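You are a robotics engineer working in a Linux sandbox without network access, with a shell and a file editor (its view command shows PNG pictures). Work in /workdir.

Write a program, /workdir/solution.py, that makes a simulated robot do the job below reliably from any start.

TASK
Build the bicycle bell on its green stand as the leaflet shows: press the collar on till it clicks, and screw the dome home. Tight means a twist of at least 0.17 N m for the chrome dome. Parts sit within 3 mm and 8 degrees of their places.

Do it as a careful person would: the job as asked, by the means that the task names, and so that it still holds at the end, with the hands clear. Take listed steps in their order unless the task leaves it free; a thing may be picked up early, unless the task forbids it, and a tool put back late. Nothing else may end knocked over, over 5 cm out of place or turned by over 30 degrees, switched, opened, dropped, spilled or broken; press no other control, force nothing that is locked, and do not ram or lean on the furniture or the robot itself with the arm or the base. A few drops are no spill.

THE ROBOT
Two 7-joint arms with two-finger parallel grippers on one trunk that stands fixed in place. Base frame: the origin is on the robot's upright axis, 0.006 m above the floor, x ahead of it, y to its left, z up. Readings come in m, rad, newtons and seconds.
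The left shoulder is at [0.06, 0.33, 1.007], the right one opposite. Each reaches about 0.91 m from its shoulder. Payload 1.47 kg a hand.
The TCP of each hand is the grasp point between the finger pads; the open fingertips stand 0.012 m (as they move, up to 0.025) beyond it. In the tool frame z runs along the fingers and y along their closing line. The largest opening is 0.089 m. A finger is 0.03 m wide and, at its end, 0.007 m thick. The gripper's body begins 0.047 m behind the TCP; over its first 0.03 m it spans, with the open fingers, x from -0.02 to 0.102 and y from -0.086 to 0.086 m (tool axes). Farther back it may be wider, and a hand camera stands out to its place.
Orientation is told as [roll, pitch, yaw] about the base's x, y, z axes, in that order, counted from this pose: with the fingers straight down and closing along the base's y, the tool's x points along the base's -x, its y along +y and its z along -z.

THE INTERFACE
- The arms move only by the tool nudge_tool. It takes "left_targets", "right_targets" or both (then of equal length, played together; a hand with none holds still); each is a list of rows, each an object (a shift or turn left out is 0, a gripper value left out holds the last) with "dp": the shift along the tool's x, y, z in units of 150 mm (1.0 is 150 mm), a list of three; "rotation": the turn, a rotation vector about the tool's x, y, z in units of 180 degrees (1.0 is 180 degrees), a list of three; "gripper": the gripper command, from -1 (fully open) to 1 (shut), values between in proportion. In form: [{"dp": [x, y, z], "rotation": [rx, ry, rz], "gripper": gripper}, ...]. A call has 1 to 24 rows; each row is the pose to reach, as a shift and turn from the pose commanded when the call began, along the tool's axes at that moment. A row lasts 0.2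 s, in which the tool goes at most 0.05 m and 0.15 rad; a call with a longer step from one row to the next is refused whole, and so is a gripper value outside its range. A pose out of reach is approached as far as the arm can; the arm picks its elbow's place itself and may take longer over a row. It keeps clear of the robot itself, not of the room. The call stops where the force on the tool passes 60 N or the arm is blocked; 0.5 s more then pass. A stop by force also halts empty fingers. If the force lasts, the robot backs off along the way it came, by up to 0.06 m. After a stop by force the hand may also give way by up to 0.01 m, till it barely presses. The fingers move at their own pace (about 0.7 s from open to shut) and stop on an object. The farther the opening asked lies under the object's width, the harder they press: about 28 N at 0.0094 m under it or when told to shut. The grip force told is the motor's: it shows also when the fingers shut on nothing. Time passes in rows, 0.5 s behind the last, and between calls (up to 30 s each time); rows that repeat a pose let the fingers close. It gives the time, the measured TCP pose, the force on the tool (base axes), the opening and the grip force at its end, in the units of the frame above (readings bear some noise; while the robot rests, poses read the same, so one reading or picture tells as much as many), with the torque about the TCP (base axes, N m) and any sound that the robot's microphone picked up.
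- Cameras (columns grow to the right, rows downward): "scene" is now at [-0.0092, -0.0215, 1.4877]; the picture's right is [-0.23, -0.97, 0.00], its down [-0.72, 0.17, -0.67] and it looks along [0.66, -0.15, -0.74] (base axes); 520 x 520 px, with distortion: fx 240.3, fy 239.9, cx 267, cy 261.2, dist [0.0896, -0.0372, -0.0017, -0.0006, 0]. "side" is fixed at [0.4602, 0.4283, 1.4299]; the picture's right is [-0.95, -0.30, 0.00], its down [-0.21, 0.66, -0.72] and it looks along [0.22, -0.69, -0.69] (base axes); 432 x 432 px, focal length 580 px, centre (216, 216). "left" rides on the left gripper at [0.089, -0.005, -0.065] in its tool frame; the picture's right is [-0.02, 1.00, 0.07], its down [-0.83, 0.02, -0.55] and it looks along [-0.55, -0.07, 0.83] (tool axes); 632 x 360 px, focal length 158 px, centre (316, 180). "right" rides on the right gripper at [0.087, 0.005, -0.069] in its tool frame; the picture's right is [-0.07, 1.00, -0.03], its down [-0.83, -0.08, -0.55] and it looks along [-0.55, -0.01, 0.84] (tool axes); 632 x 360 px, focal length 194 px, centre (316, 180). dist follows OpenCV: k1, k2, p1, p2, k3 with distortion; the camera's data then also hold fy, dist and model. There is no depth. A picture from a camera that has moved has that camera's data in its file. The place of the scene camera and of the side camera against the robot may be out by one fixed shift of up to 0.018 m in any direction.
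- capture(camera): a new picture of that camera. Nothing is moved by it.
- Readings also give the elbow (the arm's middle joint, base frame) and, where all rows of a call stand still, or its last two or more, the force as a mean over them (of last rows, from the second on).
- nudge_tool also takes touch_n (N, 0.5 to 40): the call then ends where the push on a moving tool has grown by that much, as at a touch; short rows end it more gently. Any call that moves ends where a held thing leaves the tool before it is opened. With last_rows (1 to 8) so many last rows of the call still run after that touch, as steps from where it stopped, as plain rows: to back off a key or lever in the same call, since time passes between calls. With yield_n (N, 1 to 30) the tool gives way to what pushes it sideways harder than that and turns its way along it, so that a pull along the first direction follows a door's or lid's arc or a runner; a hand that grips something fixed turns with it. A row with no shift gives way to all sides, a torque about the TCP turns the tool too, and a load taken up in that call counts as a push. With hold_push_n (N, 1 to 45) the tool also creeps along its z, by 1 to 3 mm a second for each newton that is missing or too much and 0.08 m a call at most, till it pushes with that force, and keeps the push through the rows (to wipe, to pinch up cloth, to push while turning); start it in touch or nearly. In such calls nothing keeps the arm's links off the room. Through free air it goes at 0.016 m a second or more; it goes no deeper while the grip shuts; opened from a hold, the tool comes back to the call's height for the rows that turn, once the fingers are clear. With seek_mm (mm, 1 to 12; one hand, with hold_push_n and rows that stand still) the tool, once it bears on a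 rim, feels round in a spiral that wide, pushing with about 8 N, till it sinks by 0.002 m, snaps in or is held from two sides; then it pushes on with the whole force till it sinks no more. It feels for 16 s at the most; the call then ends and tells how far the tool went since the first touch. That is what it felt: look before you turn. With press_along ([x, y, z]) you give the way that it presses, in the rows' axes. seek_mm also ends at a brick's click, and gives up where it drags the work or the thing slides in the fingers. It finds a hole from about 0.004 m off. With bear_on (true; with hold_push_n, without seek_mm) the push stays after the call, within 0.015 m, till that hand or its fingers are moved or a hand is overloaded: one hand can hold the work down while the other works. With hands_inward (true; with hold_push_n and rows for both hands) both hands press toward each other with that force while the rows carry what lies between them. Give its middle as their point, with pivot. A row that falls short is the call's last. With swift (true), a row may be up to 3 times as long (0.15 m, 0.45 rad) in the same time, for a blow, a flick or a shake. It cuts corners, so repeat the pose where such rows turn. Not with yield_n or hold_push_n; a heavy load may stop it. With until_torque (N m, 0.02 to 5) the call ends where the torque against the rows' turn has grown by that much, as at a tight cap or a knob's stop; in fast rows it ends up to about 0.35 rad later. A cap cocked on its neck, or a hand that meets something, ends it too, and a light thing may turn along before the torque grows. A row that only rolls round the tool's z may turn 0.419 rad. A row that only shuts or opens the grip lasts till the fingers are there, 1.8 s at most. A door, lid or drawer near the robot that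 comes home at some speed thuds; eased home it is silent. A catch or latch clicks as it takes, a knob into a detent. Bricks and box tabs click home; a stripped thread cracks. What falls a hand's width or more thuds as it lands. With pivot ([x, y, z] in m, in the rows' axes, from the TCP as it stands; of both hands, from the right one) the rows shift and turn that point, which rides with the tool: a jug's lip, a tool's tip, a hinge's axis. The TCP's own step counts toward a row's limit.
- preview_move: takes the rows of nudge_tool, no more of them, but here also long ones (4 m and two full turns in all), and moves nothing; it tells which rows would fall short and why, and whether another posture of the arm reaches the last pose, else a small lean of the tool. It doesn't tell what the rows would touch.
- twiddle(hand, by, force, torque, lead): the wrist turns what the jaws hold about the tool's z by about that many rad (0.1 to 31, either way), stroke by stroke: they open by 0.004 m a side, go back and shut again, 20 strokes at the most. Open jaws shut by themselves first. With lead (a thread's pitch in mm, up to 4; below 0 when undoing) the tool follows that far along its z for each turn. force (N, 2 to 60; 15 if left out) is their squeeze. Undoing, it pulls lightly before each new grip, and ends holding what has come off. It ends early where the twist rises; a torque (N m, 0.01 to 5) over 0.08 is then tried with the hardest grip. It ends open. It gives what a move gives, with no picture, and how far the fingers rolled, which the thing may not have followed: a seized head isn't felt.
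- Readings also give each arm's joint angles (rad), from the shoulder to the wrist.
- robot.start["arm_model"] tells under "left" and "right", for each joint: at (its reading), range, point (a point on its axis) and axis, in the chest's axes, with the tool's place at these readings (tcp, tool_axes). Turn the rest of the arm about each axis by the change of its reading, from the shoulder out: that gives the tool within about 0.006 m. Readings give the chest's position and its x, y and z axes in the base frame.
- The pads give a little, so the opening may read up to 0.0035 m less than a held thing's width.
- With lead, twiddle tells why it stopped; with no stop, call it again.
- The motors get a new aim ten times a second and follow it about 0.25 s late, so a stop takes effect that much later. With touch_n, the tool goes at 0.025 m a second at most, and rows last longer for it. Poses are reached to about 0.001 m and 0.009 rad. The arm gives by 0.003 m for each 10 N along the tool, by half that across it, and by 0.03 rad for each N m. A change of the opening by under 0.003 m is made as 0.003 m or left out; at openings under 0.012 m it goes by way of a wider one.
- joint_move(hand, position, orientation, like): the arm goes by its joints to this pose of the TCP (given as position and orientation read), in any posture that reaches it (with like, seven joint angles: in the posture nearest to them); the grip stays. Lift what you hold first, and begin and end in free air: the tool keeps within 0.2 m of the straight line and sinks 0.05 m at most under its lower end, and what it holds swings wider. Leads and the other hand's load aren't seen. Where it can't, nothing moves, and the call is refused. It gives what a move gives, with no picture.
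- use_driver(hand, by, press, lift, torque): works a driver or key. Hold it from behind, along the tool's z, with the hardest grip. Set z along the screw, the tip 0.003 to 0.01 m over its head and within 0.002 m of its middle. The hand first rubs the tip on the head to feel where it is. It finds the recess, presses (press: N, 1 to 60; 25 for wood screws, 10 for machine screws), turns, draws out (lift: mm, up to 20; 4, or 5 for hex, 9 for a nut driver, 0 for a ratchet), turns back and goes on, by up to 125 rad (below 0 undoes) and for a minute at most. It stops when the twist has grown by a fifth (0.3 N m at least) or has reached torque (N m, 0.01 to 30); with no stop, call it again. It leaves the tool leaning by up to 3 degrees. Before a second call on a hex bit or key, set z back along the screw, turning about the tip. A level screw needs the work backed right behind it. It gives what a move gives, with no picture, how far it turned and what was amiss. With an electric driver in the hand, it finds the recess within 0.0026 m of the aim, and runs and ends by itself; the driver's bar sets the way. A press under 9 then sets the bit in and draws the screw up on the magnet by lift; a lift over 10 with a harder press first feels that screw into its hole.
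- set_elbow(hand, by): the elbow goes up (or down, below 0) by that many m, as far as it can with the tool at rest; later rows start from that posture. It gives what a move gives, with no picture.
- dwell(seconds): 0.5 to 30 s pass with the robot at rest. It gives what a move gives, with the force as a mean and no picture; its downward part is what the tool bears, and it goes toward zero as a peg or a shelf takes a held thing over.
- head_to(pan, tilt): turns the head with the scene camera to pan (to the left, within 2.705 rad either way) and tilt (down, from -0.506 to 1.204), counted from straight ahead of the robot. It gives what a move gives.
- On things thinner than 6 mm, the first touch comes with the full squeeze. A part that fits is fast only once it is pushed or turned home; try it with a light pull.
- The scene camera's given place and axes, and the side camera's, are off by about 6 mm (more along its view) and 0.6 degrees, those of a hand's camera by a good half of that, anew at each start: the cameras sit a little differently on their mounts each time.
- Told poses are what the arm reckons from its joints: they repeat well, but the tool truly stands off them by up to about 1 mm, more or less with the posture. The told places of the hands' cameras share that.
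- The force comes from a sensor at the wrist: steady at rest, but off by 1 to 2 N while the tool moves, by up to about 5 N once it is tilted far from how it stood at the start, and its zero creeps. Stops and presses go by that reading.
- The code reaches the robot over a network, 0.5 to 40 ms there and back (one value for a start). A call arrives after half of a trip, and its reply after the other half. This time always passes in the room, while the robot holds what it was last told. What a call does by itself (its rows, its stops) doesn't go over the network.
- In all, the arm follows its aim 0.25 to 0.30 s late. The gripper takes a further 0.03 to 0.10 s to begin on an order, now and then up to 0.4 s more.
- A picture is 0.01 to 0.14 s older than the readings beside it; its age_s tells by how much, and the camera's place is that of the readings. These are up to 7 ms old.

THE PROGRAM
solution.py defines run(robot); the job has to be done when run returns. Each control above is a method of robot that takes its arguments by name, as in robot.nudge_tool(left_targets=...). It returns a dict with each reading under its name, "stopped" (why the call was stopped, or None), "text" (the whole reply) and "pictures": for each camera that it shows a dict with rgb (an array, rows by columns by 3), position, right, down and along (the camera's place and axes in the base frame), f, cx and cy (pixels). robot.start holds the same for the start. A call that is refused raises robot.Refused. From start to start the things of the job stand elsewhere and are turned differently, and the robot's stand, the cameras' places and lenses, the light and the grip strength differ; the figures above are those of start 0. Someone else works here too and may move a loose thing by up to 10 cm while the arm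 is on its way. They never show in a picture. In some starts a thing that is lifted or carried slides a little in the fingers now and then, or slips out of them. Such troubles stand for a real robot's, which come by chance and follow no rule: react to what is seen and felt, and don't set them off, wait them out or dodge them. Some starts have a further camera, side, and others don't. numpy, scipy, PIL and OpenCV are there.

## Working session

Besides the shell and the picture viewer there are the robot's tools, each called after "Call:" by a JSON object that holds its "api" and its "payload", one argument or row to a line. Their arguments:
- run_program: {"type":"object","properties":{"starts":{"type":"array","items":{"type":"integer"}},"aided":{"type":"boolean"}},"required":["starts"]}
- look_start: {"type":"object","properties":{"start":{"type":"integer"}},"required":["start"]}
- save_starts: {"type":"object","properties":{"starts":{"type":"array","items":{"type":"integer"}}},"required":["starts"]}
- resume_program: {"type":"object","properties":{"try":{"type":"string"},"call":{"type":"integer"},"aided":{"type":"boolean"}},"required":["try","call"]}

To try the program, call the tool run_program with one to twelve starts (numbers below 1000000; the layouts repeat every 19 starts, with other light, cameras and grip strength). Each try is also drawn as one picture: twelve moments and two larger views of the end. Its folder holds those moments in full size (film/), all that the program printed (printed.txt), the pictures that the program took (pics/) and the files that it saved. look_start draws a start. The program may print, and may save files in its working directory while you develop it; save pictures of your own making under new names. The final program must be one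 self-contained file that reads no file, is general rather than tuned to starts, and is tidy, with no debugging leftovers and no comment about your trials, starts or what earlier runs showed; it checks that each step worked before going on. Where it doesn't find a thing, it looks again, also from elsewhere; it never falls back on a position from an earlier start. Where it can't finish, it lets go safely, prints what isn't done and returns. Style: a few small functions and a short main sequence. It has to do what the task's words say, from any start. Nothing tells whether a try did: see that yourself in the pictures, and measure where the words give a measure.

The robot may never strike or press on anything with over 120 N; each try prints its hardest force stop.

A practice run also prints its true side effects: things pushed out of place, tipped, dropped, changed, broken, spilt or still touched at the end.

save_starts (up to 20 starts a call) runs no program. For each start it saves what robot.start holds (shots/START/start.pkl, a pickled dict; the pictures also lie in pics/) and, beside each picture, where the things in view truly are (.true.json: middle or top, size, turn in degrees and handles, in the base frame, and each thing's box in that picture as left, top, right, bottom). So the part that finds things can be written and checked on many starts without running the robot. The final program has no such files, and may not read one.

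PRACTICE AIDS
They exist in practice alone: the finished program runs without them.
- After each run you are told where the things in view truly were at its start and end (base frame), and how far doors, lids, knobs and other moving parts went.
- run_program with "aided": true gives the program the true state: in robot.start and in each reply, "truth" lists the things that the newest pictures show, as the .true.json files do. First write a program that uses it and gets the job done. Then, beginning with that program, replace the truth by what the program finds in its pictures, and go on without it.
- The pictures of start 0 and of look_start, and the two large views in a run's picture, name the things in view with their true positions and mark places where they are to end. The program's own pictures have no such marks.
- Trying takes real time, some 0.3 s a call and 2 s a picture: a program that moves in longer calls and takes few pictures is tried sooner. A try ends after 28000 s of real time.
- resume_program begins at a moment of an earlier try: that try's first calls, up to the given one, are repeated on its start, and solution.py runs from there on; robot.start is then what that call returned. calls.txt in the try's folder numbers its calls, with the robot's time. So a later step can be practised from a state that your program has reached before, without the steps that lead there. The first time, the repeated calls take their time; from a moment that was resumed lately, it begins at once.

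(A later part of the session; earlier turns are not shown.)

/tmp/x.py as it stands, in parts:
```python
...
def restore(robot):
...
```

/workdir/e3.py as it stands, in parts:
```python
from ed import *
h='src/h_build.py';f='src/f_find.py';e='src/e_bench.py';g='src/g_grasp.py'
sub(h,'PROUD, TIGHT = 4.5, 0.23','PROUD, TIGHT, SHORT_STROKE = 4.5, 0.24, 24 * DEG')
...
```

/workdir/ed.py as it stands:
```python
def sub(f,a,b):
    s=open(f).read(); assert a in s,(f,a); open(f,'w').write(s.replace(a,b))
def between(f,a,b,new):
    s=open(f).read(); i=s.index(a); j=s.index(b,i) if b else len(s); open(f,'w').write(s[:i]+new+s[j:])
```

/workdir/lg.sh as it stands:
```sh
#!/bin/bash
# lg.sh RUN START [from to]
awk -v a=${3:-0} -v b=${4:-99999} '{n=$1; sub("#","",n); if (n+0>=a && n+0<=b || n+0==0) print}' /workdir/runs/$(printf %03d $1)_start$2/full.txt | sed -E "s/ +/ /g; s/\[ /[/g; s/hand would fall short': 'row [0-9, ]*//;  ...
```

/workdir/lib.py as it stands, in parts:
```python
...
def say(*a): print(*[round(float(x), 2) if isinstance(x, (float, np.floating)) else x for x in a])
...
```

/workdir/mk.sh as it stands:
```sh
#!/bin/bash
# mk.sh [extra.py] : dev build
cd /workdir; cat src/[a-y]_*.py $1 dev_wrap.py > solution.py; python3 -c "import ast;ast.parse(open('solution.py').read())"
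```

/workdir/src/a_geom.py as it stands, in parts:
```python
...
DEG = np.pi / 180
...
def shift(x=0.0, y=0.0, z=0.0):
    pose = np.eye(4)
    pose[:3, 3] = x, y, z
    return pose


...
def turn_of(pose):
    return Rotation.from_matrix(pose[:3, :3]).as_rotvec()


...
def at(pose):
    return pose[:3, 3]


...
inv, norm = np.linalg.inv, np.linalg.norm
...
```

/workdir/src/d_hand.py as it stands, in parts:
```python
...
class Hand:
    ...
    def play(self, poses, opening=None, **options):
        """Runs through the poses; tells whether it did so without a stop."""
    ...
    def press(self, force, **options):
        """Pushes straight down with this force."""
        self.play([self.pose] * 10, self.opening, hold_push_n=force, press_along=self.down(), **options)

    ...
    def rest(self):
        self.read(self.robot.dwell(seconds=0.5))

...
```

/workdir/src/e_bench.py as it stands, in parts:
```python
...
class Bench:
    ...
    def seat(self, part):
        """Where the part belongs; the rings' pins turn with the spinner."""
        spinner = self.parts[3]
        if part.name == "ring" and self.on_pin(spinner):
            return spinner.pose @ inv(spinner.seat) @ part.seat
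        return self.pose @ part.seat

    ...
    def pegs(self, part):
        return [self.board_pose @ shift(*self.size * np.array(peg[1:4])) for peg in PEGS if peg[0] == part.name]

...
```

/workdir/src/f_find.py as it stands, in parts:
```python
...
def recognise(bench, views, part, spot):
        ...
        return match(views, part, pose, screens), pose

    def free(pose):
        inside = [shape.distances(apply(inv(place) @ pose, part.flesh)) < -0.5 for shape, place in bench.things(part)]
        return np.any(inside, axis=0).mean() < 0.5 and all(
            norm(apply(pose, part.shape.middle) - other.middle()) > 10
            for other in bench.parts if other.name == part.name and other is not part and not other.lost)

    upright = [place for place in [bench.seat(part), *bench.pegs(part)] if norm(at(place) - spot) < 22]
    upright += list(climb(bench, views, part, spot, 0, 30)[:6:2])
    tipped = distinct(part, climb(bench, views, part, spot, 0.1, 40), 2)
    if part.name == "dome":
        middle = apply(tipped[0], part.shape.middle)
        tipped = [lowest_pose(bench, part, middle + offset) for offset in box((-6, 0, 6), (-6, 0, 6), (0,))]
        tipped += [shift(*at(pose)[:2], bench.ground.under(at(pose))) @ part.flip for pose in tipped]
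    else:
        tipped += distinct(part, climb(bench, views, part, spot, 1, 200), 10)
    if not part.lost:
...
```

Call:
{"api": "resume_program", "payload": {
  "try": "036_start44",
  "call": 654,
  "aided": true
}}

```text
start 44: the program ran to its end; ended at 1637 s after 156 calls; force stops 0; side effects: none; picture: runs/051_start44/film.png
truly, at the start (base frame, m): thumb lever middle [0.596, -0.025, 0.745], turned -43.0 degrees; lever spring middle [0.693, 0.116, 0.754], turned -168.0 degrees; cog middle [0.624, 0.099, 0.754], turned -112.0 degrees; spinner middle [0.75, 0.079, 0.754], turned -101.0 degrees; chrome dome middle [0.788, -0.123, 0.755], turned 61.0 degrees; black lock nut middle [0.537, 0.322, 0.754], turned -77.0 degrees; lock washer middle [0.515, 0.375, 0.755], turned -77.0 degrees; hub cone middle [0.598, 0.336, 0.755], turned -77.0 degrees; snap ring middle [0.571, 0.408, 0.755], turned -77.0 degrees; driver middle [0.667, 0.362, 0.756], turned -77.0 degrees; bell base middle [0.678, 0.029, 0.786], turned -76.0 degrees; hub sprocket middle [0.533, 0.495, 0.754], turned -77.0 degrees; bicycle bell board middle [0.675, 0.028, 0.744], turned -76.0 degrees; ball cage middle [0.652, 0.444, 0.756], turned -77.0 degrees
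truly, at the end (base frame, m): thumb lever middle [0.658, 0.035, 0.813], turned -90.0 degrees; chrome dome middle [0.679, 0.026, 0.821], turned -16.0 degrees; black lock nut middle [0.537, 0.322, 0.754], turned -77.0 degrees; lock washer middle [0.515, 0.375, 0.755], turned -77.0 degrees; hub cone middle [0.598, 0.336, 0.755], turned -77.0 degrees; snap ring middle [0.571, 0.408, 0.755], turned -77.0 degrees; hub sprocket middle [0.533, 0.495, 0.754], turned -77.0 degrees; driver middle [0.667, 0.362, 0.756], turned -77.0 degrees; ball cage middle [0.652, 0.444, 0.756], turned -77.0 degrees; ball ring middle [0.629, 0.529, 0.751], turned -77.0 degrees; hub gear board middle [0.546, 0.612, 0.746], turned -77.0 degrees; axle stand middle [0.575, 0.623, 0.809], turned -77.0 degrees
The bell is built.
```

```bash
cd /workdir && cat > tw.sh <<'E'
#!/bin/bash
W=130 ./lg.sh $1 $2 | grep -A99 " bearing" | grep -v "closed\|stroke\|twist" | head -${3:-22}; ./lg.sh $1 $2 | grep " twist" | awk '{printf "%d ", $3}'; echo
E
chmod +x tw.sh; ./tw.sh 50 44; ./tw.sh 51 44
```

```text
#154 bearing [22, 21, 21, 21]
 #162 nudge_tool row 7: touch {} 
#163 sideways [-4.7 -3.3 9.5] [637.9 34.09 782.3 ]
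#164 sideways [-5.9 -3.8 15.6] [637.8 33.99 782.2 ]
#165 sideways [-7.5 -4.8 20.8] [637.7 33.89 782.1 ]
#166 sideways [-6.1 -3.9 24.6] [637.6 33.99 782. ]
#167 sideways [-4.1 -2.7 24.7] [637.5 33.89 782. ]
#168 sideways [-2.5 -1.3 24.7] [637.5 33.89 781.9 ]
#169 sideways [-2.4 -1.3 25. ] [637.5 33.89 781.9 ]
#170 bears -81.0 [-0.01 0.02 1.39] [-5. -1.6 22.7] 0.0 [1.79 0.25 0.38]
#190 eased [-3.91 -2.68 0.89] [-0.9 1.5 0.8] 0.0 [0.18 0.05 0.02]
#191 up [-5.21 -3.68 2.99] [-2.4 0.1 -2.7]
#207 stand 0.79 1 [0.37 0.88] -5.02
#207 review dome [0.65 0.59 0.47 0.21 0.17 0.15 0.13] [0.35 0.37 0.35] -0.99 [0.3 0.9 66.3] lean 0 | true d [-0.4 0.4 0.9] tilt 0
#207 lever -2.92 0.3 True
The bell is built.
137 137 148 148 158 168 168 168 179 179 179 169 169 167 158 229 308 
#84 bearing [21, 21, 21, 21]
 #91 nudge_tool row 10: touch {} 
#92 sideways [-3.2 -2.4 9.5] [628.5 56.09 780.7 ]
#93 sideways [-4.2 -2.4 15.9] [628.3 55.99 780.4 ]
#94 sideways [-4.6 -3.5 20.7] [627.9 55.99 780.1 ]
#95 sideways [-4.5 -2.7 24.8] [627.8 55.99 779.9 ]
#96 sideways [-4.4 -2.8 24.6] [627.8 55.99 779.9 ]
#97 sideways [-2.2 -0.8 25.1] [627.8 55.89 779.8 ]
#98 sideways [-0.3 0.1 24.7] [627.8 55.89 779.8 ]
#99 bears -84.0 [-0.66 -0.02 -0.81] [-3. -1. 23.1] 0.0 [-2.42 0.17 -0.47]
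#133 eased [-3.06 -1.62 0.19] [-0.7 0.7 1.6] 0.0 [-0.21 0.3 0.04]
#134 up [-3.96 -2.42 2.59] [-2.2 -0.8 -2.6]
#149 stand 0.81 22 [-0.73 -3.06] -12.62
#149 review dome [0.64 0.57 0.47 0.19 0.15 0.15 0.12] [0.08 0.28 0.69] -0.44 [2.9 -1.8 66.6] lean 1 | true d [-0.4 -0.2 0.6] tilt 
#149 lever -1.6 0.31 True
The bell is built.
38 39 61 41 47 8 69 97 78 60 86 45 70 169 117 89 121 129 -61 51 256 180 114 94 295 172 253 373 
```

```bash
cd /workdir && W=110 ./lg.sh 50 44 | grep -B99 " bearing" | grep -v closed | head -50; for f in runs/03[67]_*/full.txt; do echo -n "$(grep -c ' stroke ' $f) "; done
```

```text
#18 confirm dome 0.36 [0.2 -1.1 61.1] lean 6 | true d [-0.4 0.3 8.2] tilt 0
#19 plan dome left interim w 55.36 69.36 tilt [-0. 6.] ends 0 at [-122. -13. 0.] yaw 60 grip [-1. 0. 25.] room
#23 hover 0.49 True [0.31 0.07 -0. ]
#30 lifted 54.7 [0.1 -0.1 0. ]
#35 set down 0.22 [0.8 0.6 1.9]
#47 confirm dome 0.5 [-122.3 -15.4 0.1] lean 2 | true d [-0.5 0.5 1.1] tilt 0
#48 plan dome left FIT w 55.36 64.36 tilt [-2. 0.] ends 0 at [-0. -0. 66.] yaw 83 grip [0. 0. 22.] room 1.06
#53 hover 0.5 True [1.88 0.05 -0. ]
#60 lifted 54.3 [0.4 0.3 0. ]
#66 stand 0.96 1 [-0.58 -0.13] 0.31
#66 in hand [0.67 0.14 0.5 0.51 0.23 0.11] [-0.43 0.04 -0.28]
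#66 held [0.4 -0.8 89. ] lean 1 | true d [0.4 -0. 0.3] tilt 1
 #72 nudge_tool row 6: touch c {} 
 #73 nudge_tool row 5: touch c {} 
#73 touched [0.53 -0.72 2.81] [3.2 -0.6 0.1]
#74 lowered [0.53 -0.62 2.81] [-0.9 1.4 3.9]
#87 stand 0.94 1 [1.04 -0.83] 0.36
#87 review dome [0.62 0.59 0.52 0.39 0.16 0.16 0.13] [0.2 0.35 2.67] 1.06 [1.1 0.2 68.6] lean 1 | true d [-0.7
#87 lever -3.0 0.28 True
#95 stroke 0.44 [0.1 1.3 4. ] 50.0 -90.16
#100 stroke -0.06 [-0.4 3. 3.7] 40.0 -90.16
#105 stroke 0.44 [-0.2 3.2 4.7] 40.0 -90.04
#110 stroke -0.36 [-0.2 2.8 3.7] 40.0 -90.39
#115 stroke -0.46 [3. 3.6 2.8] 40.0 -89.87
#120 stroke 0.84 [0.7 3. 4. ] 40.0 -89.58
#125 stroke 0.44 [4.7 2.4 3.7] 50.0 -89.87
#130 stroke -0.06 [3.9 2. 3.3] 60.0 -89.87
#135 stroke 0.24 [1.7 0.9 4.6] 40.0 -89.76
#140 stroke 0.64 [4.6 0.2 3.8] 40.0 -90.27
#145 stroke -0.56 [2.7 1.9 0.8] 20.0 -90.27
 #150 nudge_tool row 13: the torque grew by the amount asked; the commanded pose is {} 
#150 stroke 0.04 [2.9 2.1 2. ] -30.0 -82.48
#154 bearing [22, 21, 21, 21]
14 11 15 11 12 11 13 0 10 11 14 14 10 11 14 10 15 11 0 14 12 14 15 14 
```

```bash
cd /workdir && python3 - <<'E'
from ed import sub
sub('src/f_find.py',"""    upright = [place for place in [bench.seat(part), *bench.pegs(part)] if norm(at(place) - spot) < 22]
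""","""    seats = [bench.seat(part) @ shift(z=height) for height in ((0, 3) if part.name == "dome" else (0,))]
    upright = [place for place in seats + bench.pegs(part) if norm(at(place) - spot) < 22]
""")
E
./fin.sh; ./mk.sh
```

```text
unused {'_', '__init__', 'run'}
undefined {'trouble'}
1857 lines
```

Call:
{"api": "run_program", "payload": {
  "starts": [78,79,82,45,72,88,89,90,91,92],
  "aided": true
}}

```text
start 78: the program ran to its end; ended at 1263 s after 625 calls; force stops 0; side effects: none; picture: runs/052_start78/film.png
truly, at the start (base frame, m): thumb lever middle [0.611, 0.049, 0.759], turned -175.0 degrees; lever spring middle [0.682, -0.127, 0.77], turned 141.0 degrees; cog middle [0.613, -0.117, 0.77], turned -116.0 degrees; spinner middle [0.704, -0.037, 0.77], turned -151.0 degrees; striker ring middle [0.586, -0.273, 0.77], turned -84.0 degrees; striker ring middle [0.579, -0.319, 0.77], turned 96.0 degrees; collar middle [0.655, -0.283, 0.77], turned 82.0 degrees; chrome dome middle [0.687, -0.366, 0.771], turned -40.0 degrees; bell base middle [0.637, -0.201, 0.802], turned -98.0 degrees; bicycle bell board middle [0.634, -0.2, 0.761], turned -98.0 degrees; black lock nut middle [0.609, 0.119, 0.77], turned -96.0 degrees; lock washer middle [0.605, 0.174, 0.771], turned -96.0 degrees
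truly, at the end (base frame, m): thumb lever middle [0.618, -0.189, 0.828], turned -98.0 degrees; lever spring middle [0.621, -0.197, 0.824], turned 80.0 degrees; cog middle [0.636, -0.213, 0.823], turned -132.0 degrees; spinner middle [0.637, -0.201, 0.828], turned -98.0 degrees; striker ring middle [0.638, -0.185, 0.833], turned -114.0 degrees; striker ring middle [0.635, -0.217, 0.833], turned 61.0 degrees; collar middle [0.637, -0.201, 0.835], turned 82.0 degrees; chrome dome middle [0.637, -0.201, 0.836], turned -73.0 degrees; lock washer middle [0.605, 0.174, 0.771], turned -96.0 degrees; black lock nut middle [0.609, 0.119, 0.77], turned -96.0 degrees; hub cone middle [0.669, 0.113, 0.771], turned -96.0 degrees; snap ring middle [0.666, 0.188, 0.771], turned -96.0 degrees; hub sprocket middle [0.658, 0.278, 0.77], turned -96.0 degrees; driver middle [0.74, 0.116, 0.772], turned -96.0 degrees; ball cage middle [0.751, 0.196, 0.764], turned -96.0 degrees; ball ring middle [0.757, 0.28, 0.768], turned -96.0 degrees
The bell is built.

start 79: the program ran to its end; ended at 1922 s after 952 calls; force stops 0; side effects: none; picture: runs/052_start79/film.png
truly, at the start (base frame, m): thumb lever middle [0.7, 0.335, 0.759], turned -153.0 degrees; cog middle [0.619, 0.201, 0.759], turned -157.0 degrees; spinner middle [0.553, 0.142, 0.744], turned 111.0 degrees; striker ring middle [0.649, 0.032, 0.759], turned -93.0 degrees; striker ring middle [0.659, -0.017, 0.759], turned -60.0 degrees; collar middle [0.723, 0.047, 0.759], turned -78.0 degrees; chrome dome middle [0.625, -0.098, 0.757], turned -120.0 degrees; planet gear middle [0.469, 0.757, 0.757], turned -78.0 degrees; hub sprocket middle [0.537, 0.58, 0.757], turned -78.0 degrees; carrier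 plate middle [0.525, 0.788, 0.76], turned -78.0 degrees; hub gear board middle [0.553, 0.692, 0.749], turned -78.0 degrees; axle stand middle [0.58, 0.701, 0.809], turned -78.0 degrees; lock washer middle [0.518, 0.467, 0.758], turned -78.0 degrees
truly, at the end (base frame, m): thumb lever middle [0.646, 0.132, 0.822], turned -82.0 degrees; cog middle [0.672, 0.113, 0.816], turned -164.0 degrees; spinner middle [0.67, 0.126, 0.822], turned 97.0 degrees; striker ring middle [0.668, 0.143, 0.827], turned -145.0 degrees; striker ring middle [0.671, 0.109, 0.827], turned 58.0 degrees; collar middle [0.67, 0.126, 0.83], turned -94.0 degrees; chrome dome middle [0.67, 0.126, 0.83], turned -80.0 degrees; black lock nut middle [0.538, 0.416, 0.757], turned -78.0 degrees; lock washer middle [0.518, 0.467, 0.758], turned -78.0 degrees; hub cone middle [0.596, 0.428, 0.758], turned -78.0 degrees; snap ring middle [0.572, 0.497, 0.758], turned -78.0 degrees; hub sprocket middle [0.537, 0.58, 0.757], turned -78.0 degrees; driver middle [0.663, 0.451, 0.759], turned -78.0 degrees; ball cage middle [0.649, 0.53, 0.759], turned -78.0 degrees; ball ring middle [0.629, 0.611, 0.755], turned -78.0 degrees; axle stand middle [0.58, 0.701, 0.809], turned -78.0 degrees
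Trouble: the ring slipped out of the fingers
The bell is built.

start 82: the program ran to its end; ended at 2121 s after 1024 calls; force stops 0; side effects: none; picture: runs/052_start82/film.png
truly, at the start (base frame, m): thumb lever middle [0.597, -0.025, 0.745], turned -30.0 degrees; lever spring middle [0.693, 0.116, 0.754], turned -168.0 degrees; cog middle [0.624, 0.099, 0.754], turned -112.0 degrees; spinner middle [0.75, 0.079, 0.754], turned -101.0 degrees; striker ring middle [0.658, -0.059, 0.754], turned 115.0 degrees; chrome dome middle [0.788, -0.123, 0.755], turned 61.0 degrees; black lock nut middle [0.537, 0.322, 0.754], turned -77.0 degrees; lock washer middle [0.515, 0.375, 0.755], turned -77.0 degrees; hub cone middle [0.598, 0.336, 0.755], turned -77.0 degrees; bell base middle [0.678, 0.029, 0.786], turned -76.0 degrees; snap ring middle [0.571, 0.408, 0.755], turned -77.0 degrees; bicycle bell board middle [0.675, 0.028, 0.744], turned -76.0 degrees; driver middle [0.667, 0.362, 0.756], turned -77.0 degrees; hub sprocket middle [0.533, 0.495, 0.754], turned -77.0 degrees; ball cage middle [0.652, 0.444, 0.756], turned -77.0 degrees
truly, at the end (base frame, m): thumb lever middle [0.662, 0.03, 0.813], turned -76.0 degrees; lever spring middle [0.667, 0.025, 0.809], turned -169.0 degrees; cog middle [0.688, 0.015, 0.808], turned -106.0 degrees; spinner middle [0.685, 0.027, 0.813], turned -75.0 degrees; chrome dome middle [0.685, 0.027, 0.821], turned 4.0 degrees; black lock nut middle [0.537, 0.322, 0.754], turned -77.0 degrees; hub cone middle [0.598, 0.336, 0.755], turned -77.0 degrees; snap ring middle [0.571, 0.408, 0.755], turned -77.0 degrees; hub sprocket middle [0.533, 0.495, 0.754], turned -77.0 degrees; driver middle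 [0.667, 0.362, 0.756], turned -77.0 degrees; ball cage middle [0.652, 0.444, 0.756], turned -77.0 degrees; ball ring middle [0.629, 0.529, 0.751], turned -77.0 degrees; axle stand middle [0.575, 0.623, 0.809], turned -77.0 degrees; hub gear board middle [0.546, 0.612, 0.746], turned -77.0 degrees
The bell is built.

start 45: the program ran to its end; ended at 1181 s after 598 calls; force stops 0; side effects: none; picture: runs/052_start45/film.png
truly, at the start (base frame, m): thumb lever middle [0.784, -0.075, 0.764], turned -145.0 degrees; lever spring middle [0.743, -0.162, 0.758], turned -24.0 degrees; cog middle [0.683, -0.138, 0.764], turned -1.0 degrees; spinner middle [0.706, -0.099, 0.764], turned -132.0 degrees; striker ring middle [0.65, -0.294, 0.764], turned -114.0 degrees; striker ring middle [0.642, -0.341, 0.764], turned 91.0 degrees; chrome dome middle [0.717, -0.488, 0.753], turned -21.0 degrees; black lock nut middle [0.687, 0.087, 0.763], turned -100.0 degrees; lock washer middle [0.688, 0.141, 0.764], turned -100.0 degrees; hub cone middle [0.745, 0.076, 0.764], turned -100.0 degrees; bell base middle [0.705, -0.223, 0.796], turned -100.0 degrees; snap ring middle [0.749, 0.15, 0.764], turned -100.0 degrees; bicycle bell board middle [0.701, -0.222, 0.754], turned -100.0 degrees; hub sprocket middle [0.747, 0.239, 0.763], turned -100.0 degrees; driver middle [0.816, 0.073, 0.765], turned -100.0 degrees
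truly, at the end (base frame, m): thumb lever middle [0.688, -0.212, 0.822], turned -102.0 degrees; lever spring middle [0.69, -0.219, 0.818], turned -89.0 degrees; cog middle [0.704, -0.238, 0.817], turned -8.0 degrees; spinner middle [0.706, -0.225, 0.822], turned -102.0 degrees; striker ring middle [0.709, -0.209, 0.827], turned -113.0 degrees; striker ring middle [0.704, -0.24, 0.827], turned 87.0 degrees; chrome dome middle [0.706, -0.225, 0.83], turned 99.0 degrees; snap ring middle [0.749, 0.15, 0.764], turned -100.0 degrees; hub sprocket middle [0.747, 0.239, 0.763], turned -100.0 degrees; driver middle [0.816, 0.073, 0.765], turned -100.0 degrees; ball ring middle [0.844, 0.233, 0.761], turned -100.0 degrees; axle stand middle [0.832, 0.335, 0.815], turned -100.0 degrees; hub gear board middle [0.803, 0.337, 0.755], turned -100.0 degrees
The bell is built.

start 72: the program ran to its end; ended at 1495 s after 775 calls; force stops 0; side effects: none; picture: runs/052_start72/film.png
truly, at the start (base frame, m): thumb lever middle [0.61, -0.115, 0.758], turned 144.0 degrees; lever spring middle [0.748, -0.07, 0.757], turned -94.0 degrees; cog middle [0.669, -0.064, 0.757], turned 84.0 degrees; spinner middle [0.693, -0.303, 0.757], turned 100.0 degrees; striker ring middle [0.65, -0.242, 0.757], turned 100.0 degrees; striker ring middle [0.647, -0.295, 0.757], turned -84.0 degrees; collar middle [0.729, -0.248, 0.757], turned -94.0 degrees; chrome dome middle [0.723, -0.374, 0.758], turned -88.0 degrees; black lock nut middle [0.651, 0.157, 0.754], turned -94.0 degrees; lock washer middle [0.646, 0.213, 0.755], turned -94.0 degrees; hub cone middle [0.711, 0.153, 0.755], turned -94.0 degrees; snap ring middle [0.707, 0.227, 0.755], turned -94.0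 degrees; hub sprocket middle [0.696, 0.318, 0.754], turned -94.0 degrees; driver middle [0.783, 0.157, 0.756], turned -94.0 degrees
truly, at the end (base frame, m): thumb lever middle [0.683, -0.145, 0.823], turned -95.0 degrees; lever spring middle [0.687, -0.154, 0.818], turned -112.0 degrees; cog middle [0.705, -0.172, 0.817], turned 67.0 degrees; spinner middle [0.706, -0.157, 0.823], turned 85.0 degrees; striker ring middle [0.708, -0.14, 0.829], turned 99.0 degrees; striker ring middle [0.704, -0.175, 0.829], turned -119.0 degrees; collar middle [0.706, -0.157, 0.831], turned -96.0 degrees; chrome dome middle [0.706, -0.157, 0.831], turned 71.0 degrees; lock washer middle [0.646, 0.213, 0.755], turned -94.0 degrees; black lock nut middle [0.651, 0.157, 0.754], turned -94.0 degrees; hub cone middle [0.711, 0.153, 0.755], turned -94.0 degrees; snap ring middle [0.707, 0.227, 0.755], turned -94.0 degrees; hub sprocket middle [0.696, 0.318, 0.754], turned -94.0 degrees; driver middle [0.783, 0.157, 0.756], turned -94.0 degrees; ball cage middle [0.792, 0.237, 0.756], turned -94.0 degrees; ball ring middle [0.795, 0.322, 0.752], turned -94.0 degrees
Trouble: the dome bears too soon
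The bell is built.

start 88: the program ran to its end; ended at 1239 s after 620 calls; force stops 0; side effects: none; picture: runs/052_start88/film.png
truly, at the start (base frame, m): thumb lever middle [0.511, 0.084, 0.748], turned -107.0 degrees; cog middle [0.61, -0.006, 0.76], turned -20.0 degrees; spinner middle [0.552, -0.23, 0.748], turned 84.0 degrees; chrome dome middle [0.618, -0.321, 0.756], turned -138.0 degrees; black lock nut middle [0.543, 0.213, 0.759], turned -84.0 degrees; lock washer middle [0.527, 0.268, 0.76], turned -84.0 degrees; hub cone middle [0.604, 0.22, 0.761], turned -84.0 degrees; snap ring middle [0.586, 0.295, 0.76], turned -84.0 degrees; bell base middle [0.657, -0.083, 0.793], turned -83.0 degrees; driver middle [0.676, 0.238, 0.762], turned -84.0 degrees; bicycle bell board middle [0.653, -0.083, 0.75], turned -83.0 degrees; hub sprocket middle [0.558, 0.385, 0.76], turned -84.0 degrees; ball cage middle [0.67, 0.321, 0.76], turned -84.0 degrees
truly, at the end (base frame, m): thumb lever middle [0.637, -0.076, 0.82], turned -83.0 degrees; lever spring middle [0.642, -0.083, 0.815], turned 172.0 degrees; cog middle [0.661, -0.095, 0.814], turned -24.0 degrees; spinner middle [0.659, -0.082, 0.819], turned 97.0 degrees; striker ring middle [0.657, -0.066, 0.825], turned 101.0 degrees; collar middle [0.659, -0.082, 0.827], turned -118.0 degrees; chrome dome middle [0.659, -0.082, 0.827], turned 112.0 degrees; lock washer middle [0.527, 0.268, 0.76], turned -84.0 degrees; black lock nut middle [0.543, 0.213, 0.759], turned -84.0 degrees; hub cone middle [0.604, 0.22, 0.761], turned -84.0 degrees; snap ring middle [0.586, 0.295, 0.76], turned -84.0 degrees; hub sprocket middle [0.558, 0.385, 0.76], turned -84.0 degrees; driver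 middle [0.676, 0.238, 0.762], turned -84.0 degrees; ball cage middle [0.67, 0.321, 0.76], turned -84.0 degrees; ball ring middle [0.657, 0.408, 0.757], turned -84.0 degrees; axle stand middle [0.614, 0.506, 0.814], turned -84.0 degrees
The bell is built.

start 89: the program ran to its end; ended at 1229 s after 619 calls; force stops 0; side effects: none; picture: runs/052_start89/film.png
truly, at the start (base frame, m): thumb lever middle [0.614, 0.009, 0.769], turned 115.0 degrees; lever spring middle [0.692, -0.13, 0.769], turned -101.0 degrees; cog middle [0.618, -0.115, 0.769], turned -155.0 degrees; spinner middle [0.566, -0.095, 0.769], turned 177.0 degrees; striker ring middle [0.58, -0.281, 0.769], turned -115.0 degrees; striker ring middle [0.57, -0.33, 0.769], turned -93.0 degrees; collar middle [0.654, -0.296, 0.768], turned -101.0 degrees; chrome dome middle [0.664, -0.342, 0.77], turned 81.0 degrees; black lock nut middle [0.615, 0.123, 0.766], turned -97.0 degrees; lock washer middle [0.613, 0.177, 0.767], turned -97.0 degrees; hub cone middle [0.673, 0.116, 0.768], turned -97.0 degrees; snap ring middle [0.672, 0.188, 0.767], turned -97.0 degrees; bell base middle [0.639, -0.206, 0.803], turned -101.0 degrees; bicycle bell board middle [0.636, -0.206, 0.759], turned -101.0 degrees; driver middle [0.743, 0.116, 0.769], turned -97.0 degrees; hub sprocket middle [0.667, 0.277, 0.767], turned -97.0 degrees
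truly, at the end (base frame, m): thumb lever middle [0.621, -0.193, 0.831], turned -102.0 degrees; lever spring middle [0.623, -0.202, 0.827], turned -58.0 degrees; cog middle [0.639, -0.22, 0.826], turned -166.0 degrees; spinner middle [0.642, -0.207, 0.831], turned 78.0 degrees; striker ring middle [0.645, -0.191, 0.837], turned -116.0 degrees; striker ring middle [0.638, -0.224, 0.837], turned -95.0 degrees; collar middle [0.641, -0.207, 0.839], turned -134.0 degrees; chrome dome middle [0.641, -0.207, 0.839], turned -96.0 degrees; black lock nut middle [0.615, 0.123, 0.766], turned -97.0 degrees; lock washer middle [0.613, 0.177, 0.767], turned -97.0 degrees; hub cone middle [0.673, 0.116, 0.768], turned -97.0 degrees; snap ring middle [0.672, 0.188, 0.767], turned -97.0 degrees; hub sprocket middle [0.667, 0.277, 0.767], turned -97.0 degrees; driver middle [0.743, 0.116, 0.769], turned -97.0 degrees; ball cage middle [0.755, 0.194, 0.768], turned -97.0 degrees; ball ring middle [0.763, 0.276, 0.764], turned -97.0 degrees
The bell is built.

start 90: the program ran to its end; ended at 1320 s after 656 calls; force stops 0; side effects: none; picture: runs/052_start90/film.png
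truly, at the start (base frame, m): thumb lever middle [0.687, 0.083, 0.756], turned -114.0 degrees; lever spring middle [0.673, -0.049, 0.755], turned 4.0 degrees; cog middle [0.593, -0.043, 0.755], turned -177.0 degrees; spinner middle [0.659, 0.019, 0.756], turned 46.0 degrees; striker ring middle [0.576, -0.225, 0.755], turned 82.0 degrees; striker ring middle [0.573, -0.279, 0.755], turned 70.0 degrees; collar middle [0.656, -0.23, 0.755], turned -94.0 degrees; chrome dome middle [0.563, -0.377, 0.754], turned 15.0 degrees; black lock nut middle [0.571, 0.169, 0.752], turned -94.0 degrees; lock washer middle [0.564, 0.225, 0.753], turned -94.0 degrees; hub cone middle [0.632, 0.165, 0.754], turned -94.0 degrees; snap ring middle [0.627, 0.241, 0.753], turned -94.0 degrees; driver middle [0.705, 0.17, 0.755], turned -94.0 degrees; hub sprocket middle [0.615, 0.334, 0.753], turned -94.0 degrees; bell base middle [0.629, -0.137, 0.792], turned -94.0 degrees; ball cage middle [0.714, 0.253, 0.754], turned -94.0 degrees
truly, at the end (base frame, m): thumb lever middle [0.607, -0.126, 0.822], turned -94.0 degrees; lever spring middle [0.611, -0.134, 0.818], turned -85.0 degrees; cog middle [0.63, -0.152, 0.816], turned 167.0 degrees; spinner middle [0.631, -0.138, 0.822], turned 85.0 degrees; striker ring middle [0.632, -0.12, 0.828], turned 50.0 degrees; striker ring middle [0.629, -0.155, 0.828], turned 66.0 degrees; collar middle [0.631, -0.138, 0.831], turned -96.0 degrees; chrome dome middle [0.631, -0.138, 0.831], turned 171.0 degrees; lock washer middle [0.564, 0.225, 0.753], turned -94.0 degrees; black lock nut middle [0.571, 0.169, 0.752], turned -94.0 degrees; hub cone middle [0.632, 0.165, 0.754], turned -94.0 degrees; snap ring middle [0.627, 0.241, 0.753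], turned -94.0 degrees; hub sprocket middle [0.615, 0.334, 0.753], turned -94.0 degrees; driver middle [0.705, 0.17, 0.755], turned -94.0 degrees; ball cage middle [0.714, 0.253, 0.754], turned -94.0 degrees; ball ring middle [0.716, 0.34, 0.75], turned -94.0 degrees
The bell is built.

start 91: the program ran to its end; ended at 1267 s after 638 calls; force stops 0; side effects: none; picture: runs/052_start91/film.png
truly, at the start (base frame, m): thumb lever middle [0.61, -0.115, 0.758], turned 144.0 degrees; lever spring middle [0.748, -0.07, 0.757], turned -94.0 degrees; cog middle [0.669, -0.064, 0.757], turned 84.0 degrees; spinner middle [0.693, -0.303, 0.757], turned 100.0 degrees; striker ring middle [0.65, -0.242, 0.757], turned 100.0 degrees; striker ring middle [0.647, -0.295, 0.757], turned -84.0 degrees; collar middle [0.729, -0.248, 0.757], turned -94.0 degrees; chrome dome middle [0.723, -0.374, 0.758], turned -88.0 degrees; black lock nut middle [0.651, 0.157, 0.754], turned -94.0 degrees; lock washer middle [0.646, 0.213, 0.755], turned -94.0 degrees; hub cone middle [0.711, 0.153, 0.755], turned -94.0 degrees; snap ring middle [0.707, 0.227, 0.755], turned -94.0 degrees; hub sprocket middle [0.696, 0.318, 0.754], turned -94.0 degrees; driver middle [0.783, 0.157, 0.756], turned -94.0 degrees
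truly, at the end (base frame, m): thumb lever middle [0.682, -0.145, 0.823], turned -94.0 degrees; lever spring middle [0.686, -0.153, 0.818], turned -81.0 degrees; cog middle [0.704, -0.171, 0.817], turned 71.0 degrees; spinner middle [0.705, -0.156, 0.823], turned 87.0 degrees; striker ring middle [0.706, -0.14, 0.829], turned 101.0 degrees; striker ring middle [0.705, -0.175, 0.829], turned -84.0 degrees; collar middle [0.705, -0.157, 0.831], turned -94.0 degrees; chrome dome middle [0.705, -0.157, 0.831], turned -65.0 degrees; lock washer middle [0.646, 0.213, 0.755], turned -94.0 degrees; black lock nut middle [0.651, 0.157, 0.754], turned -94.0 degrees; hub cone middle [0.711, 0.153, 0.755], turned -94.0 degrees; snap ring middle [0.707, 0.227, 0.755], turned -94.0 degrees; hub sprocket middle [0.696, 0.318, 0.754], turned -94.0 degrees; driver middle [0.783, 0.157, 0.756], turned -94.0 degrees; ball cage middle [0.792, 0.237, 0.756], turned -94.0 degrees; ball ring middle [0.795, 0.322, 0.752], turned -94.0 degrees
The bell is built.

start 92: the program ran to its end; ended at 1645 s after 827 calls; force stops 0; side effects: none; picture: runs/052_start92/film.png
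truly, at the start (base frame, m): thumb lever middle [0.605, -0.083, 0.748], turned -52.0 degrees; lever spring middle [0.741, -0.024, 0.758], turned -90.0 degrees; cog middle [0.665, -0.024, 0.758], turned 90.0 degrees; spinner middle [0.729, 0.108, 0.758], turned 110.0 degrees; striker ring middle [0.659, -0.197, 0.757], turned -81.0 degrees; striker ring middle [0.659, -0.247, 0.757], turned 99.0 degrees; collar middle [0.735, -0.197, 0.757], turned -90.0 degrees; chrome dome middle [0.655, -0.33, 0.759], turned 1.0 degrees; bell base middle [0.704, -0.11, 0.792], turned -90.0 degrees; black lock nut middle [0.629, 0.197, 0.756], turned -90.0 degrees; lock washer middle [0.619, 0.252, 0.757], turned -90.0 degrees; bicycle bell board middle [0.7, -0.11, 0.747], turned -90.0 degrees; hub cone middle [0.689, 0.197, 0.757], turned -90.0 degrees
truly, at the end (base frame, m): thumb lever middle [0.682, -0.102, 0.821], turned -87.0 degrees; lever spring middle [0.686, -0.109, 0.816], turned -120.0 degrees; cog middle [0.706, -0.124, 0.815], turned 90.0 degrees; spinner middle [0.706, -0.11, 0.821], turned -89.0 degrees; striker ring middle [0.706, -0.093, 0.826], turned -8.0 degrees; striker ring middle [0.705, -0.127, 0.826], turned 100.0 degrees; collar middle [0.706, -0.11, 0.829], turned -89.0 degrees; chrome dome middle [0.706, -0.11, 0.829], turned 138.0 degrees; lock washer middle [0.619, 0.252, 0.757], turned -90.0 degrees; black lock nut middle [0.629, 0.197, 0.756], turned -90.0 degrees; hub cone middle [0.689, 0.197, 0.757], turned -90.0 degrees; snap ring middle [0.679, 0.271, 0.756], turned -90.0 degrees; hub sprocket middle [0.662, 0.361, 0.756], turned -90.0 degrees; driver middle [0.76, 0.206, 0.758], turned -90.0 degrees; ball cage middle [0.763, 0.288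, 0.757], turned -90.0 degrees; ball ring middle [0.761, 0.373, 0.753], turned -90.0 degrees
Trouble: the spinner slipped out of the fingers
The bell is built.
```

```bash
cd /workdir; for s in 78 79 82 45 72 88 89 90 91 92; do echo -n "$s: "; ./lg.sh 52 $s | grep " twist" | tail -7 | awk '{printf "%d ", $3}'; W=60 ./lg.sh 52 $s | grep -A3 " eased" | grep " stand" | tr '\n' ' '; ./lg.sh 52 $s | grep -i "heard" | grep -o "'heard': '[a-z ]*'" | tr '\n' ' '; echo; done; W=140 ./lg.sh 52 82 | grep "plan\|review\|False\|push\|pressed" | cut -c1-130 | tail -24; W=140 ./lg.sh 52 79 | grep " stand " | awk '{gsub(/[\[\]]/,""); if ($5*$5+$6*$6>4) print}';  W=140 ./lg.sh 52 82 | grep " stand " | awk '{gsub(/[\[\]]/,""); if ($5*$5+$6*$6>4) print}'
```

```text
78: 120 170 158 168 158 178 329 #619 stand 0.98 1 [0.06 -0. ] 0.34 'heard': 'snap' 
79: 288 268 208 278 290 290 410 #823 stand 0.95 1 [1.47 0.12] -1.38 #946 stand 0.93 1 [-0.36 -0.06] -1.17 'heard': 'snap' 
82: 189 159 149 90 259 89 369 #1017 stand 0.85 1 [-0.74 -0.37] 0.97 'heard': 'snap' 
45: 199 178 188 198 189 188 411 #592 stand 0.96 1 [0.61 -0.56] -1.4 'heard': 'snap' 
72: 280 270 260 280 280 271 520 #674 stand 0.99 1 [0.78 -0.25] -0.08 #768 stand 1.06 1 [0.39 -0.42] -0.62 'heard': 'snap' 
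88: 130 120 120 120 130 270 520 #614 stand 1.08 1 [1.17 -0.66] 1.18 'heard': 'snap' 
89: 140 119 128 118 119 128 301 #613 stand 1.09 1 [0.8 -0.45] -0.37 'heard': 'snap' 
90: 189 200 170 209 219 219 440 #650 stand 0.96 1 [0.7 -0.37] -0.45 'heard': 'snap' 
91: 219 209 219 209 209 209 529 #632 stand 0.92 1 [0.71 0.13] 0.05 'heard': 'snap' 
92: 42 171 81 121 90 179 469 #820 stand 0.95 1 [0.22 -0.17] 2.8 'heard': 'snap' 
#441 plan collar right FIT w 11.23 25.23 tilt [0. 0.] ends 0 at [0. -0. 73.] yaw 90 grip [5. 0. 27.] room 2.94
#475 review collar [0.45 0.42 0.25 0.22 0.12] [-0.22 -0.17 0.97] 0.3 [-0.3 -0.8 73.7] lean 0 | true d [-0.3 -0. 1.2] tilt 0
#494 pressed 45 True [1.48 -0.7 1.92]
#507 review collar [0.3 0.3 0.27 0.15 0.1 ] [0.38 0.12 2.64] -0.25 [2.2 1.6 75.4] lean 0 | true d [0.7 -0.2 -0.5] tilt 0
#534 pressed 45 True [-0.39 -0.19 1.82]
#548 review collar [0.38 0.36 0.19 0.15 0.1 ] [-0.21 0.23 0.93] -0.99 [1.7 2.2 73.7] lean 1 | true d [0.3 0.2 1.2] tilt 0
#575 pressed 45 True [0.58 -0.62 2.02]
#588 review collar [0.31 0.28 0.24 0.16 0.1 ] [-0.03 -0.17 1.52] 0.54 [3.3 3.2 74.3] lean 1 | true d [-0.1 0.5 0.6] tilt 0
#598 plan collar left FIT w 11.23 25.23 tilt [14. 11.] ends 0 at [0. -0. 73.] yaw 0 grip [-10. -0. 27.] room 0.61
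#632 review collar [0.37 0.35 0.25 0.17 0.11] [0.4 -0.04 1.31] -0.13 [3.4 3.5 74.1] lean 0 | true d [0.6 -0.5 0.8] tilt 0
#649 pressed 45 True [2.2 0.22 1.72]
#662 review collar [0.29 0.27 0.2 0.15 0.1 ] [0.4 -0.19 1.22] 0.47 [4.4 5.4 74. ] lean 1 | true d [0.5 0.1 0.9] tilt 0
#672 plan collar left FIT w 11.23 25.23 tilt [6. 6.] ends 0 at [-0. 0. 73.] yaw 0 grip [-6. -0. 27.] room 1.37
#706 review collar [0.39 0.37 0.3 0.16 0.09] [-0.22 -0. 1.15] -1.36 [3.2 5.6 73.9] lean 0 | true d [0.6 -0.2 1. ] tilt 0
#723 pressed 45 True [-0.32 -0.52 1.82]
#737 review collar [0.37 0.37 0.2 0.16 0.11] [0.21 0.04 1.08] -1.36 [3.9 5.9 73.8] lean 0 | true d [0.2 0.4 1.1] tilt 0
#763 pressed 45 True [-0.84 0.16 2.02]
#777 review collar [0.39 0.37 0.25 0.17 0.1 ] [-0.03 0.13 1.14] -0.5 [3.4 6. 73.9] lean 0 | true d [0.1 -0.1 1. ] tilt 0
#803 pressed 40 False [-1.13 0.31 1.02]
#816 review collar [0.33 0.29 0.17 0.13 0.09] [0.1 -0.12 0.55] -0.75 [3.7 5.7 73.3] lean 1 | true d [0.3 0.3 -0.4] tilt 0
#828 plan dome right interim w 55.24 69.24 tilt [-12. -12.] ends 0 at [-125. -20. -0.] yaw -105 grip [4. 0. 25.] room 1.39
#860 plan dome left FIT w 55.24 69.24 tilt [-3. 0.] ends 0 at [0. -0. 66.] yaw 83 grip [0. 0. 23.] room 0.99
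#897 review dome [0.54 0.53 0.47 0.23 0.14 0.15 0.12] [0. 0.12 2.11] 0.41 [3.8 5.4 67.9] lean 0 | true d [0.7 0.4 1. ] tilt 0
#1017 review dome [0.58 0.53 0.29 0.19 0.15 0.12 0.12] [-0.15 0.17 0.07] -1.49 [3.9 4.4 65.9] lean 0 | true d [0.5 -0.1 1. ] tilt 
#222 stand 0.96 22 -5.57 1.59 -1.18
#507 stand 0.87 1 2.57 -1.31 0.12
#662 stand 0.89 1 2.24 -0.5  0.25
```

```bash
cd /workdir && W=170 ./lg.sh 52 82 476 598 | grep -v "lever\|spinner\|ring" | head -40; W=170 ./lg.sh 52 82 785 803 | head; grep -h " pressed " runs/03[67]*/full.txt runs/052*/full.txt | awk '{printf "%s%s ", $3, ($4=="True"?"!":"")}'; W=170 ./lg.sh 52 82 196 222 | head -20
```

```text
 #484 nudge_tool row 8: touch c {} 
 #485 nudge_tool row 5: touch c {} 
#485 touch 2.32 7.6 0.0
 #493 nudge_tool row 10: the arm was blocked (hand on something outside); the comman {} 
 #494 nudge_tool row 10: the arm was blocked (hand on something outside); the comman {} 
#494 pressed 45 True [1.48 -0.7 1.92]
#507 stand 0.87 1 [2.57 -1.31] 0.12
#507 review collar [0.3 0.3 0.27 0.15 0.1 ] [0.38 0.12 2.64] -0.25 [2.2 1.6 75.4] lean 0 | true d [0.7 -0.2 -0.5] tilt 0
#516 confirm collar 0.34 [2.2 1.4 75.3] lean 3 | true d [0.8 -0.3 -0.4] tilt 0
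 #524 nudge_tool row 7: touch c {} 
 #525 nudge_tool row 7: touch c {} 
#525 touch 2.12 7.6 0.0
 #534 nudge_tool row 10: the arm was blocked (hand on something outside); the comman {} 
#534 pressed 45 True [-0.39 -0.19 1.82]
#548 stand 0.86 1 [0.43 0.03] 0.14
#548 review collar [0.38 0.36 0.19 0.15 0.1 ] [-0.21 0.23 0.93] -0.99 [1.7 2.2 73.7] lean 1 | true d [0.3 0.2 1.2] tilt 0
#557 confirm collar 0.37 [1.9 2.1 73.8] lean 2 | true d [0.4 0.3 1.1] tilt 0
 #565 nudge_tool row 7: touch c {} 
 #566 nudge_tool row 6: touch c {} 
#566 touch 2.02 7.9 0.0
 #574 nudge_tool row 10: the arm was blocked (hand on something outside); the comman {} 
 #575 nudge_tool row 10: the arm was blocked (hand on something outside); the comman {} 
#575 pressed 45 True [0.58 -0.62 2.02]
#588 stand 0.87 1 [1.72 -1. ] -0.12
#588 review collar [0.31 0.28 0.24 0.16 0.1 ] [-0.03 -0.17 1.52] 0.54 [3.3 3.2 74.3] lean 1 | true d [-0.1 0.5 0.6] tilt 0
#597 confirm collar 0.31 [3.5 2.2 73.2] lean 12 | true d [0.2 0.6 1.8] tilt 0
#598 plan collar left FIT w 11.23 25.23 tilt [14. 11.] ends 0 at [0. -0. 73.] yaw 0 grip [-10. -0. 27.] room 0.61
The bell is built.
#786 confirm collar 0.4 [3.4 6. 73.9] lean 1 | true d [0.2 -0.1 1. ] tilt 0
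 #794 nudge_tool row 8: touch c {} 
 #795 nudge_tool row 6: touch c {} 
#795 touch 2.42 6.8 0.0
 #803 nudge_tool row 10: the arm was blocked (hand on something outside); the comman {'heard': 'snap'} 
#803 pressed 40 False [-1.13 0.31 1.02]
The bell is built.
40 30 35 40 15 25 40 20 40 30 25 5 10 40 35 35 40 40 15 15 20 30 45! 40 25 15 15 20 45! 45! 45! 45! 45! 45! 40 30 5 20 40 30 #198 lowered [-0.16 0.62 2.16] [0.2 -0.1 0.4]
#212 stand 0.93 1 [0.31 0.01] -0.19
#212 review spring [0.42 0.35 0.22 0.13] [-0.06 0.7 -0.04] -0.36 [-2.7 -17.1 61. ] lean 1 | true d [-0. -0.5 0.7] tilt 0
#212 lever -0.04 0.57 True
#222 confirm cog 0.45 [-80.3 -37.6 4.7] lean 0 | true d [0.5 0.1 1. ] tilt 0
The bell is built.
```

```bash
cd /workdir && python3 st.py 52 82 476 > /tmp/x0.py; cp /tmp/x0.py /tmp/x.py; cat >> /tmp/x.py <<'E'

def run(robot):
    bench = restore(robot); hand = min(bench.hands, key=lambda h: at(h.pose)[2]); start = hand.pose
    def tell(tag): say(tag, at(hand.pose) - at(start), turn_of(inv(start) @ hand.pose) / DEG, hand.force, hand.torque, hand.opening, hand.reply[hand.side + "_gripper_force"], hand.reply.get("heard"))
    tell(hand.side)
    for force in range(5, 46, 5):
        hand.press(force, yield_n=2); tell(force)
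        if hand.reply["stopped"]: print(hand.reply["stopped"])
        if hand.reply.get("heard"): return
    hand.press(1); tell(1)
    for depth in (12, 14, 16, 17.5):
        hand.play([shift(z=-d) @ hand.pose for d in np.linspace(0, depth, 13)[1:]] + [shift(z=-depth) @ hand.pose] * 3); tell(depth)
        if hand.reply.get("heard"): return
        hand.rest(); tell("rest")
        hand.press(1); tell(1)
E
./mk.sh /tmp/x.py
```

```text
(no output)
```

Call:
{"api": "resume_program", "payload": {
  "try": "052_start82",
  "call": 485,
  "aided": true
}}

```text
start 82: the program ran to its end; ended at 1022 s after 24 calls; force stops 0; side effects: bell base is still touched; bell collar is still touched; picture: runs/053_start82/film.png
truly, at the start (base frame, m): thumb lever middle [0.597, -0.025, 0.745], turned -30.0 degrees; lever spring middle [0.693, 0.116, 0.754], turned -168.0 degrees; cog middle [0.624, 0.099, 0.754], turned -112.0 degrees; spinner middle [0.75, 0.079, 0.754], turned -101.0 degrees; striker ring middle [0.658, -0.059, 0.754], turned 115.0 degrees; chrome dome middle [0.788, -0.123, 0.755], turned 61.0 degrees; black lock nut middle [0.537, 0.322, 0.754], turned -77.0 degrees; lock washer middle [0.515, 0.375, 0.755], turned -77.0 degrees; hub cone middle [0.598, 0.336, 0.755], turned -77.0 degrees; bell base middle [0.678, 0.029, 0.786], turned -76.0 degrees; snap ring middle [0.571, 0.408, 0.755], turned -77.0 degrees; bicycle bell board middle [0.675, 0.028, 0.744], turned -76.0 degrees; driver middle [0.667, 0.362, 0.756], turned -77.0 degrees; hub sprocket middle [0.533, 0.495, 0.754], turned -77.0 degrees; ball cage middle [0.652, 0.444, 0.756], turned -77.0 degrees
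truly, at the end (base frame, m): thumb lever middle [0.66, 0.032, 0.813], turned -77.0 degrees; lever spring middle [0.665, 0.027, 0.809], turned -169.0 degrees; cog middle [0.686, 0.016, 0.808], turned -110.0 degrees; spinner middle [0.683, 0.028, 0.813], turned -77.0 degrees; chrome dome middle [0.788, -0.123, 0.755], turned 61.0 degrees; bell base middle [0.681, 0.028, 0.786], turned -76.0 degrees; bicycle bell board middle [0.676, 0.028, 0.744], turned -76.0 degrees; leaflet middle [0.884, 0.117, 0.866], turned -78.0 degrees; hub cone middle [0.598, 0.336, 0.755], turned -77.0 degrees; black lock nut middle [0.537, 0.322, 0.754], turned -77.0 degrees; driver middle [0.667, 0.362, 0.756], turned -77.0 degrees; lock washer middle [0.515, 0.375, 0.755], turned -77.0 degrees; snap ring middle [0.571, 0.408, 0.755], turned -77.0 degrees; ball cage middle [0.652, 0.444, 0.756], turned -77.0 degrees
```

```bash
cd /workdir && W=260 ./lg.sh 53 82
```

```text
#2 left [0. 0. 0.] [-0. 0. -0.] [0.5 0.4 0.9] [-0.04 0.04 0.02] 7.6 0.3 None
#3 5 [1.1 -0.2 -0.3] [-0.11 -0.06 -0.06] [-1.6 1.5 5.9] [-0.01 0.08 0.02] 7.6 0.0 None
#4 10 [1.1 0. -0.4] [-0.29 -0.29 -0.06] [-1.5 1.2 10.2] [-0.02 0.08 0.02] 7.6 0.3 None
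#5 15 [1.1 0.1 -0.6] [-0.63 -0.46 -0. ] [-1.9 1.2 15.2] [-0.02 0.09 0.02] 7.9 1.2 None
#6 20 [0.8 0.1 -0.7] [-1.03 -0.74 -0.06] [-0.4 0.5 19.9] [-0.03 0.06 0.02] 7.9 0.5 None
#7 25 [0.6 0. -0.6] [-1.32 -1.26 -0.07] [-0.4 0.3 24.5] [-0.03 0.07 0.01] 4.3 12.7 None
#8 30 [0.3 0.2 -0.7] [-1.55 -1.49 -0.07] [1.2 -0.1 29. ] [-0.05 0.03 0.01] 4.3 26.3 None
#9 35 [0.2 0.3 -0.8] [-1.83 -1.66 -0.08] [-1.1 1. 35.5] [-0.06 0.09 0.01] 4.3 26.1 None
 #10 nudge_tool row 10: the arm was blocked (hand on something outside); the comman {} 
#10 40 [0.1 0.4 -0.6] [-2.01 -1.95 -0.08] [-2.1 1.3 3.7] [-0.05 0.12 0.01] 4.3 26.2 None
row 10: the arm was blocked (hand on something outside); the commanded pose is now the measured one
 #11 nudge_tool row 10: the arm was blocked (hand on something outside); the comman {} 
#11 45 [1.4 -0.5 -0.7] [-3.44 -3.09 -0.14] [-2.4 1. 3.8] [-0.06 0.14 0.01] 4.3 26.9 None
row 10: the arm was blocked (hand on something outside); the commanded pose is now the measured one
#12 1 [1.6 -0.5 -0.6] [-3.44 -3.09 -0.19] [-2.7 0.5 0.9] [-0.07 0.13 0.01] 4.3 26.0 None
#13 12 [3.1 -1. -0.3] [-3.96 -3.38 -0.22] [-6.5 3.4 14.9] [0. 0.2 0.01] 4.3 26.7 None
#14 rest [3.2 -1. -0.3] [-3.96 -3.38 -0.22] [-6.6 3.4 14.8] [0. 0.17 0.01] 4.3 26.4 None
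#15 1 [3.1 -0.9 -0.3] [-3.73 -3.26 -0.21] [2. -1.8 0.8] [-0.1 0.03 0. ] 4.3 25.9 None
#16 14 [3.2 -0.9 -0.3] [-4.07 -3.43 -0.22] [-8.1 3.3 19.2] [0.01 0.22 0. ] 4.3 26.2 None
#17 rest [3.3 -0.9 -0.3] [-4.07 -3.43 -0.22] [-7.8 3.2 19.1] [0.02 0.24 0.01] 4.3 26.5 None
#18 1 [3.2 -0.8 -0.3] [-3.73 -3.26 -0.26] [2.3 -1.7 1.4] [-0.12 0.03 0.01] 4.3 26.7 None
#19 16 [3.6 -1. -0.3] [-4.13 -3.49 -0.17] [-7.7 3.3 20.3] [0.04 0.22 0.01] 4.3 26.6 None
#20 rest [3.8 -0.9 -0.5] [-4.13 -3.49 -0.17] [-7.3 3.2 20.3] [0.03 0.25 0.01] 4.3 26.1 None
#21 1 [3.4 -0.6 -0.5] [-3.73 -3.15 -0.2 ] [2.8 -0.6 1.8] [-0.07 0.03 0.02] 4.3 26.3 None
#22 17.5 [4.4 -1.4 -0.4] [-4.24 -3.55 -0.23] [-7. 4.5 22.7] [0.03 0.25 0.01] 4.3 26.4 None
#23 rest [4.5 -1.4 -0.4] [-4.24 -3.55 -0.23] [-6.9 4.4 22.7] [0.03 0.23 0.01] 4.3 26.3 None
#24 1 [3.2 -0.9 -0.3] [-3.61 -3.2 -0.2 ] [2.6 0.1 1.1] [-0.13 -0.01 0.01] 4.3 26.5 None
```

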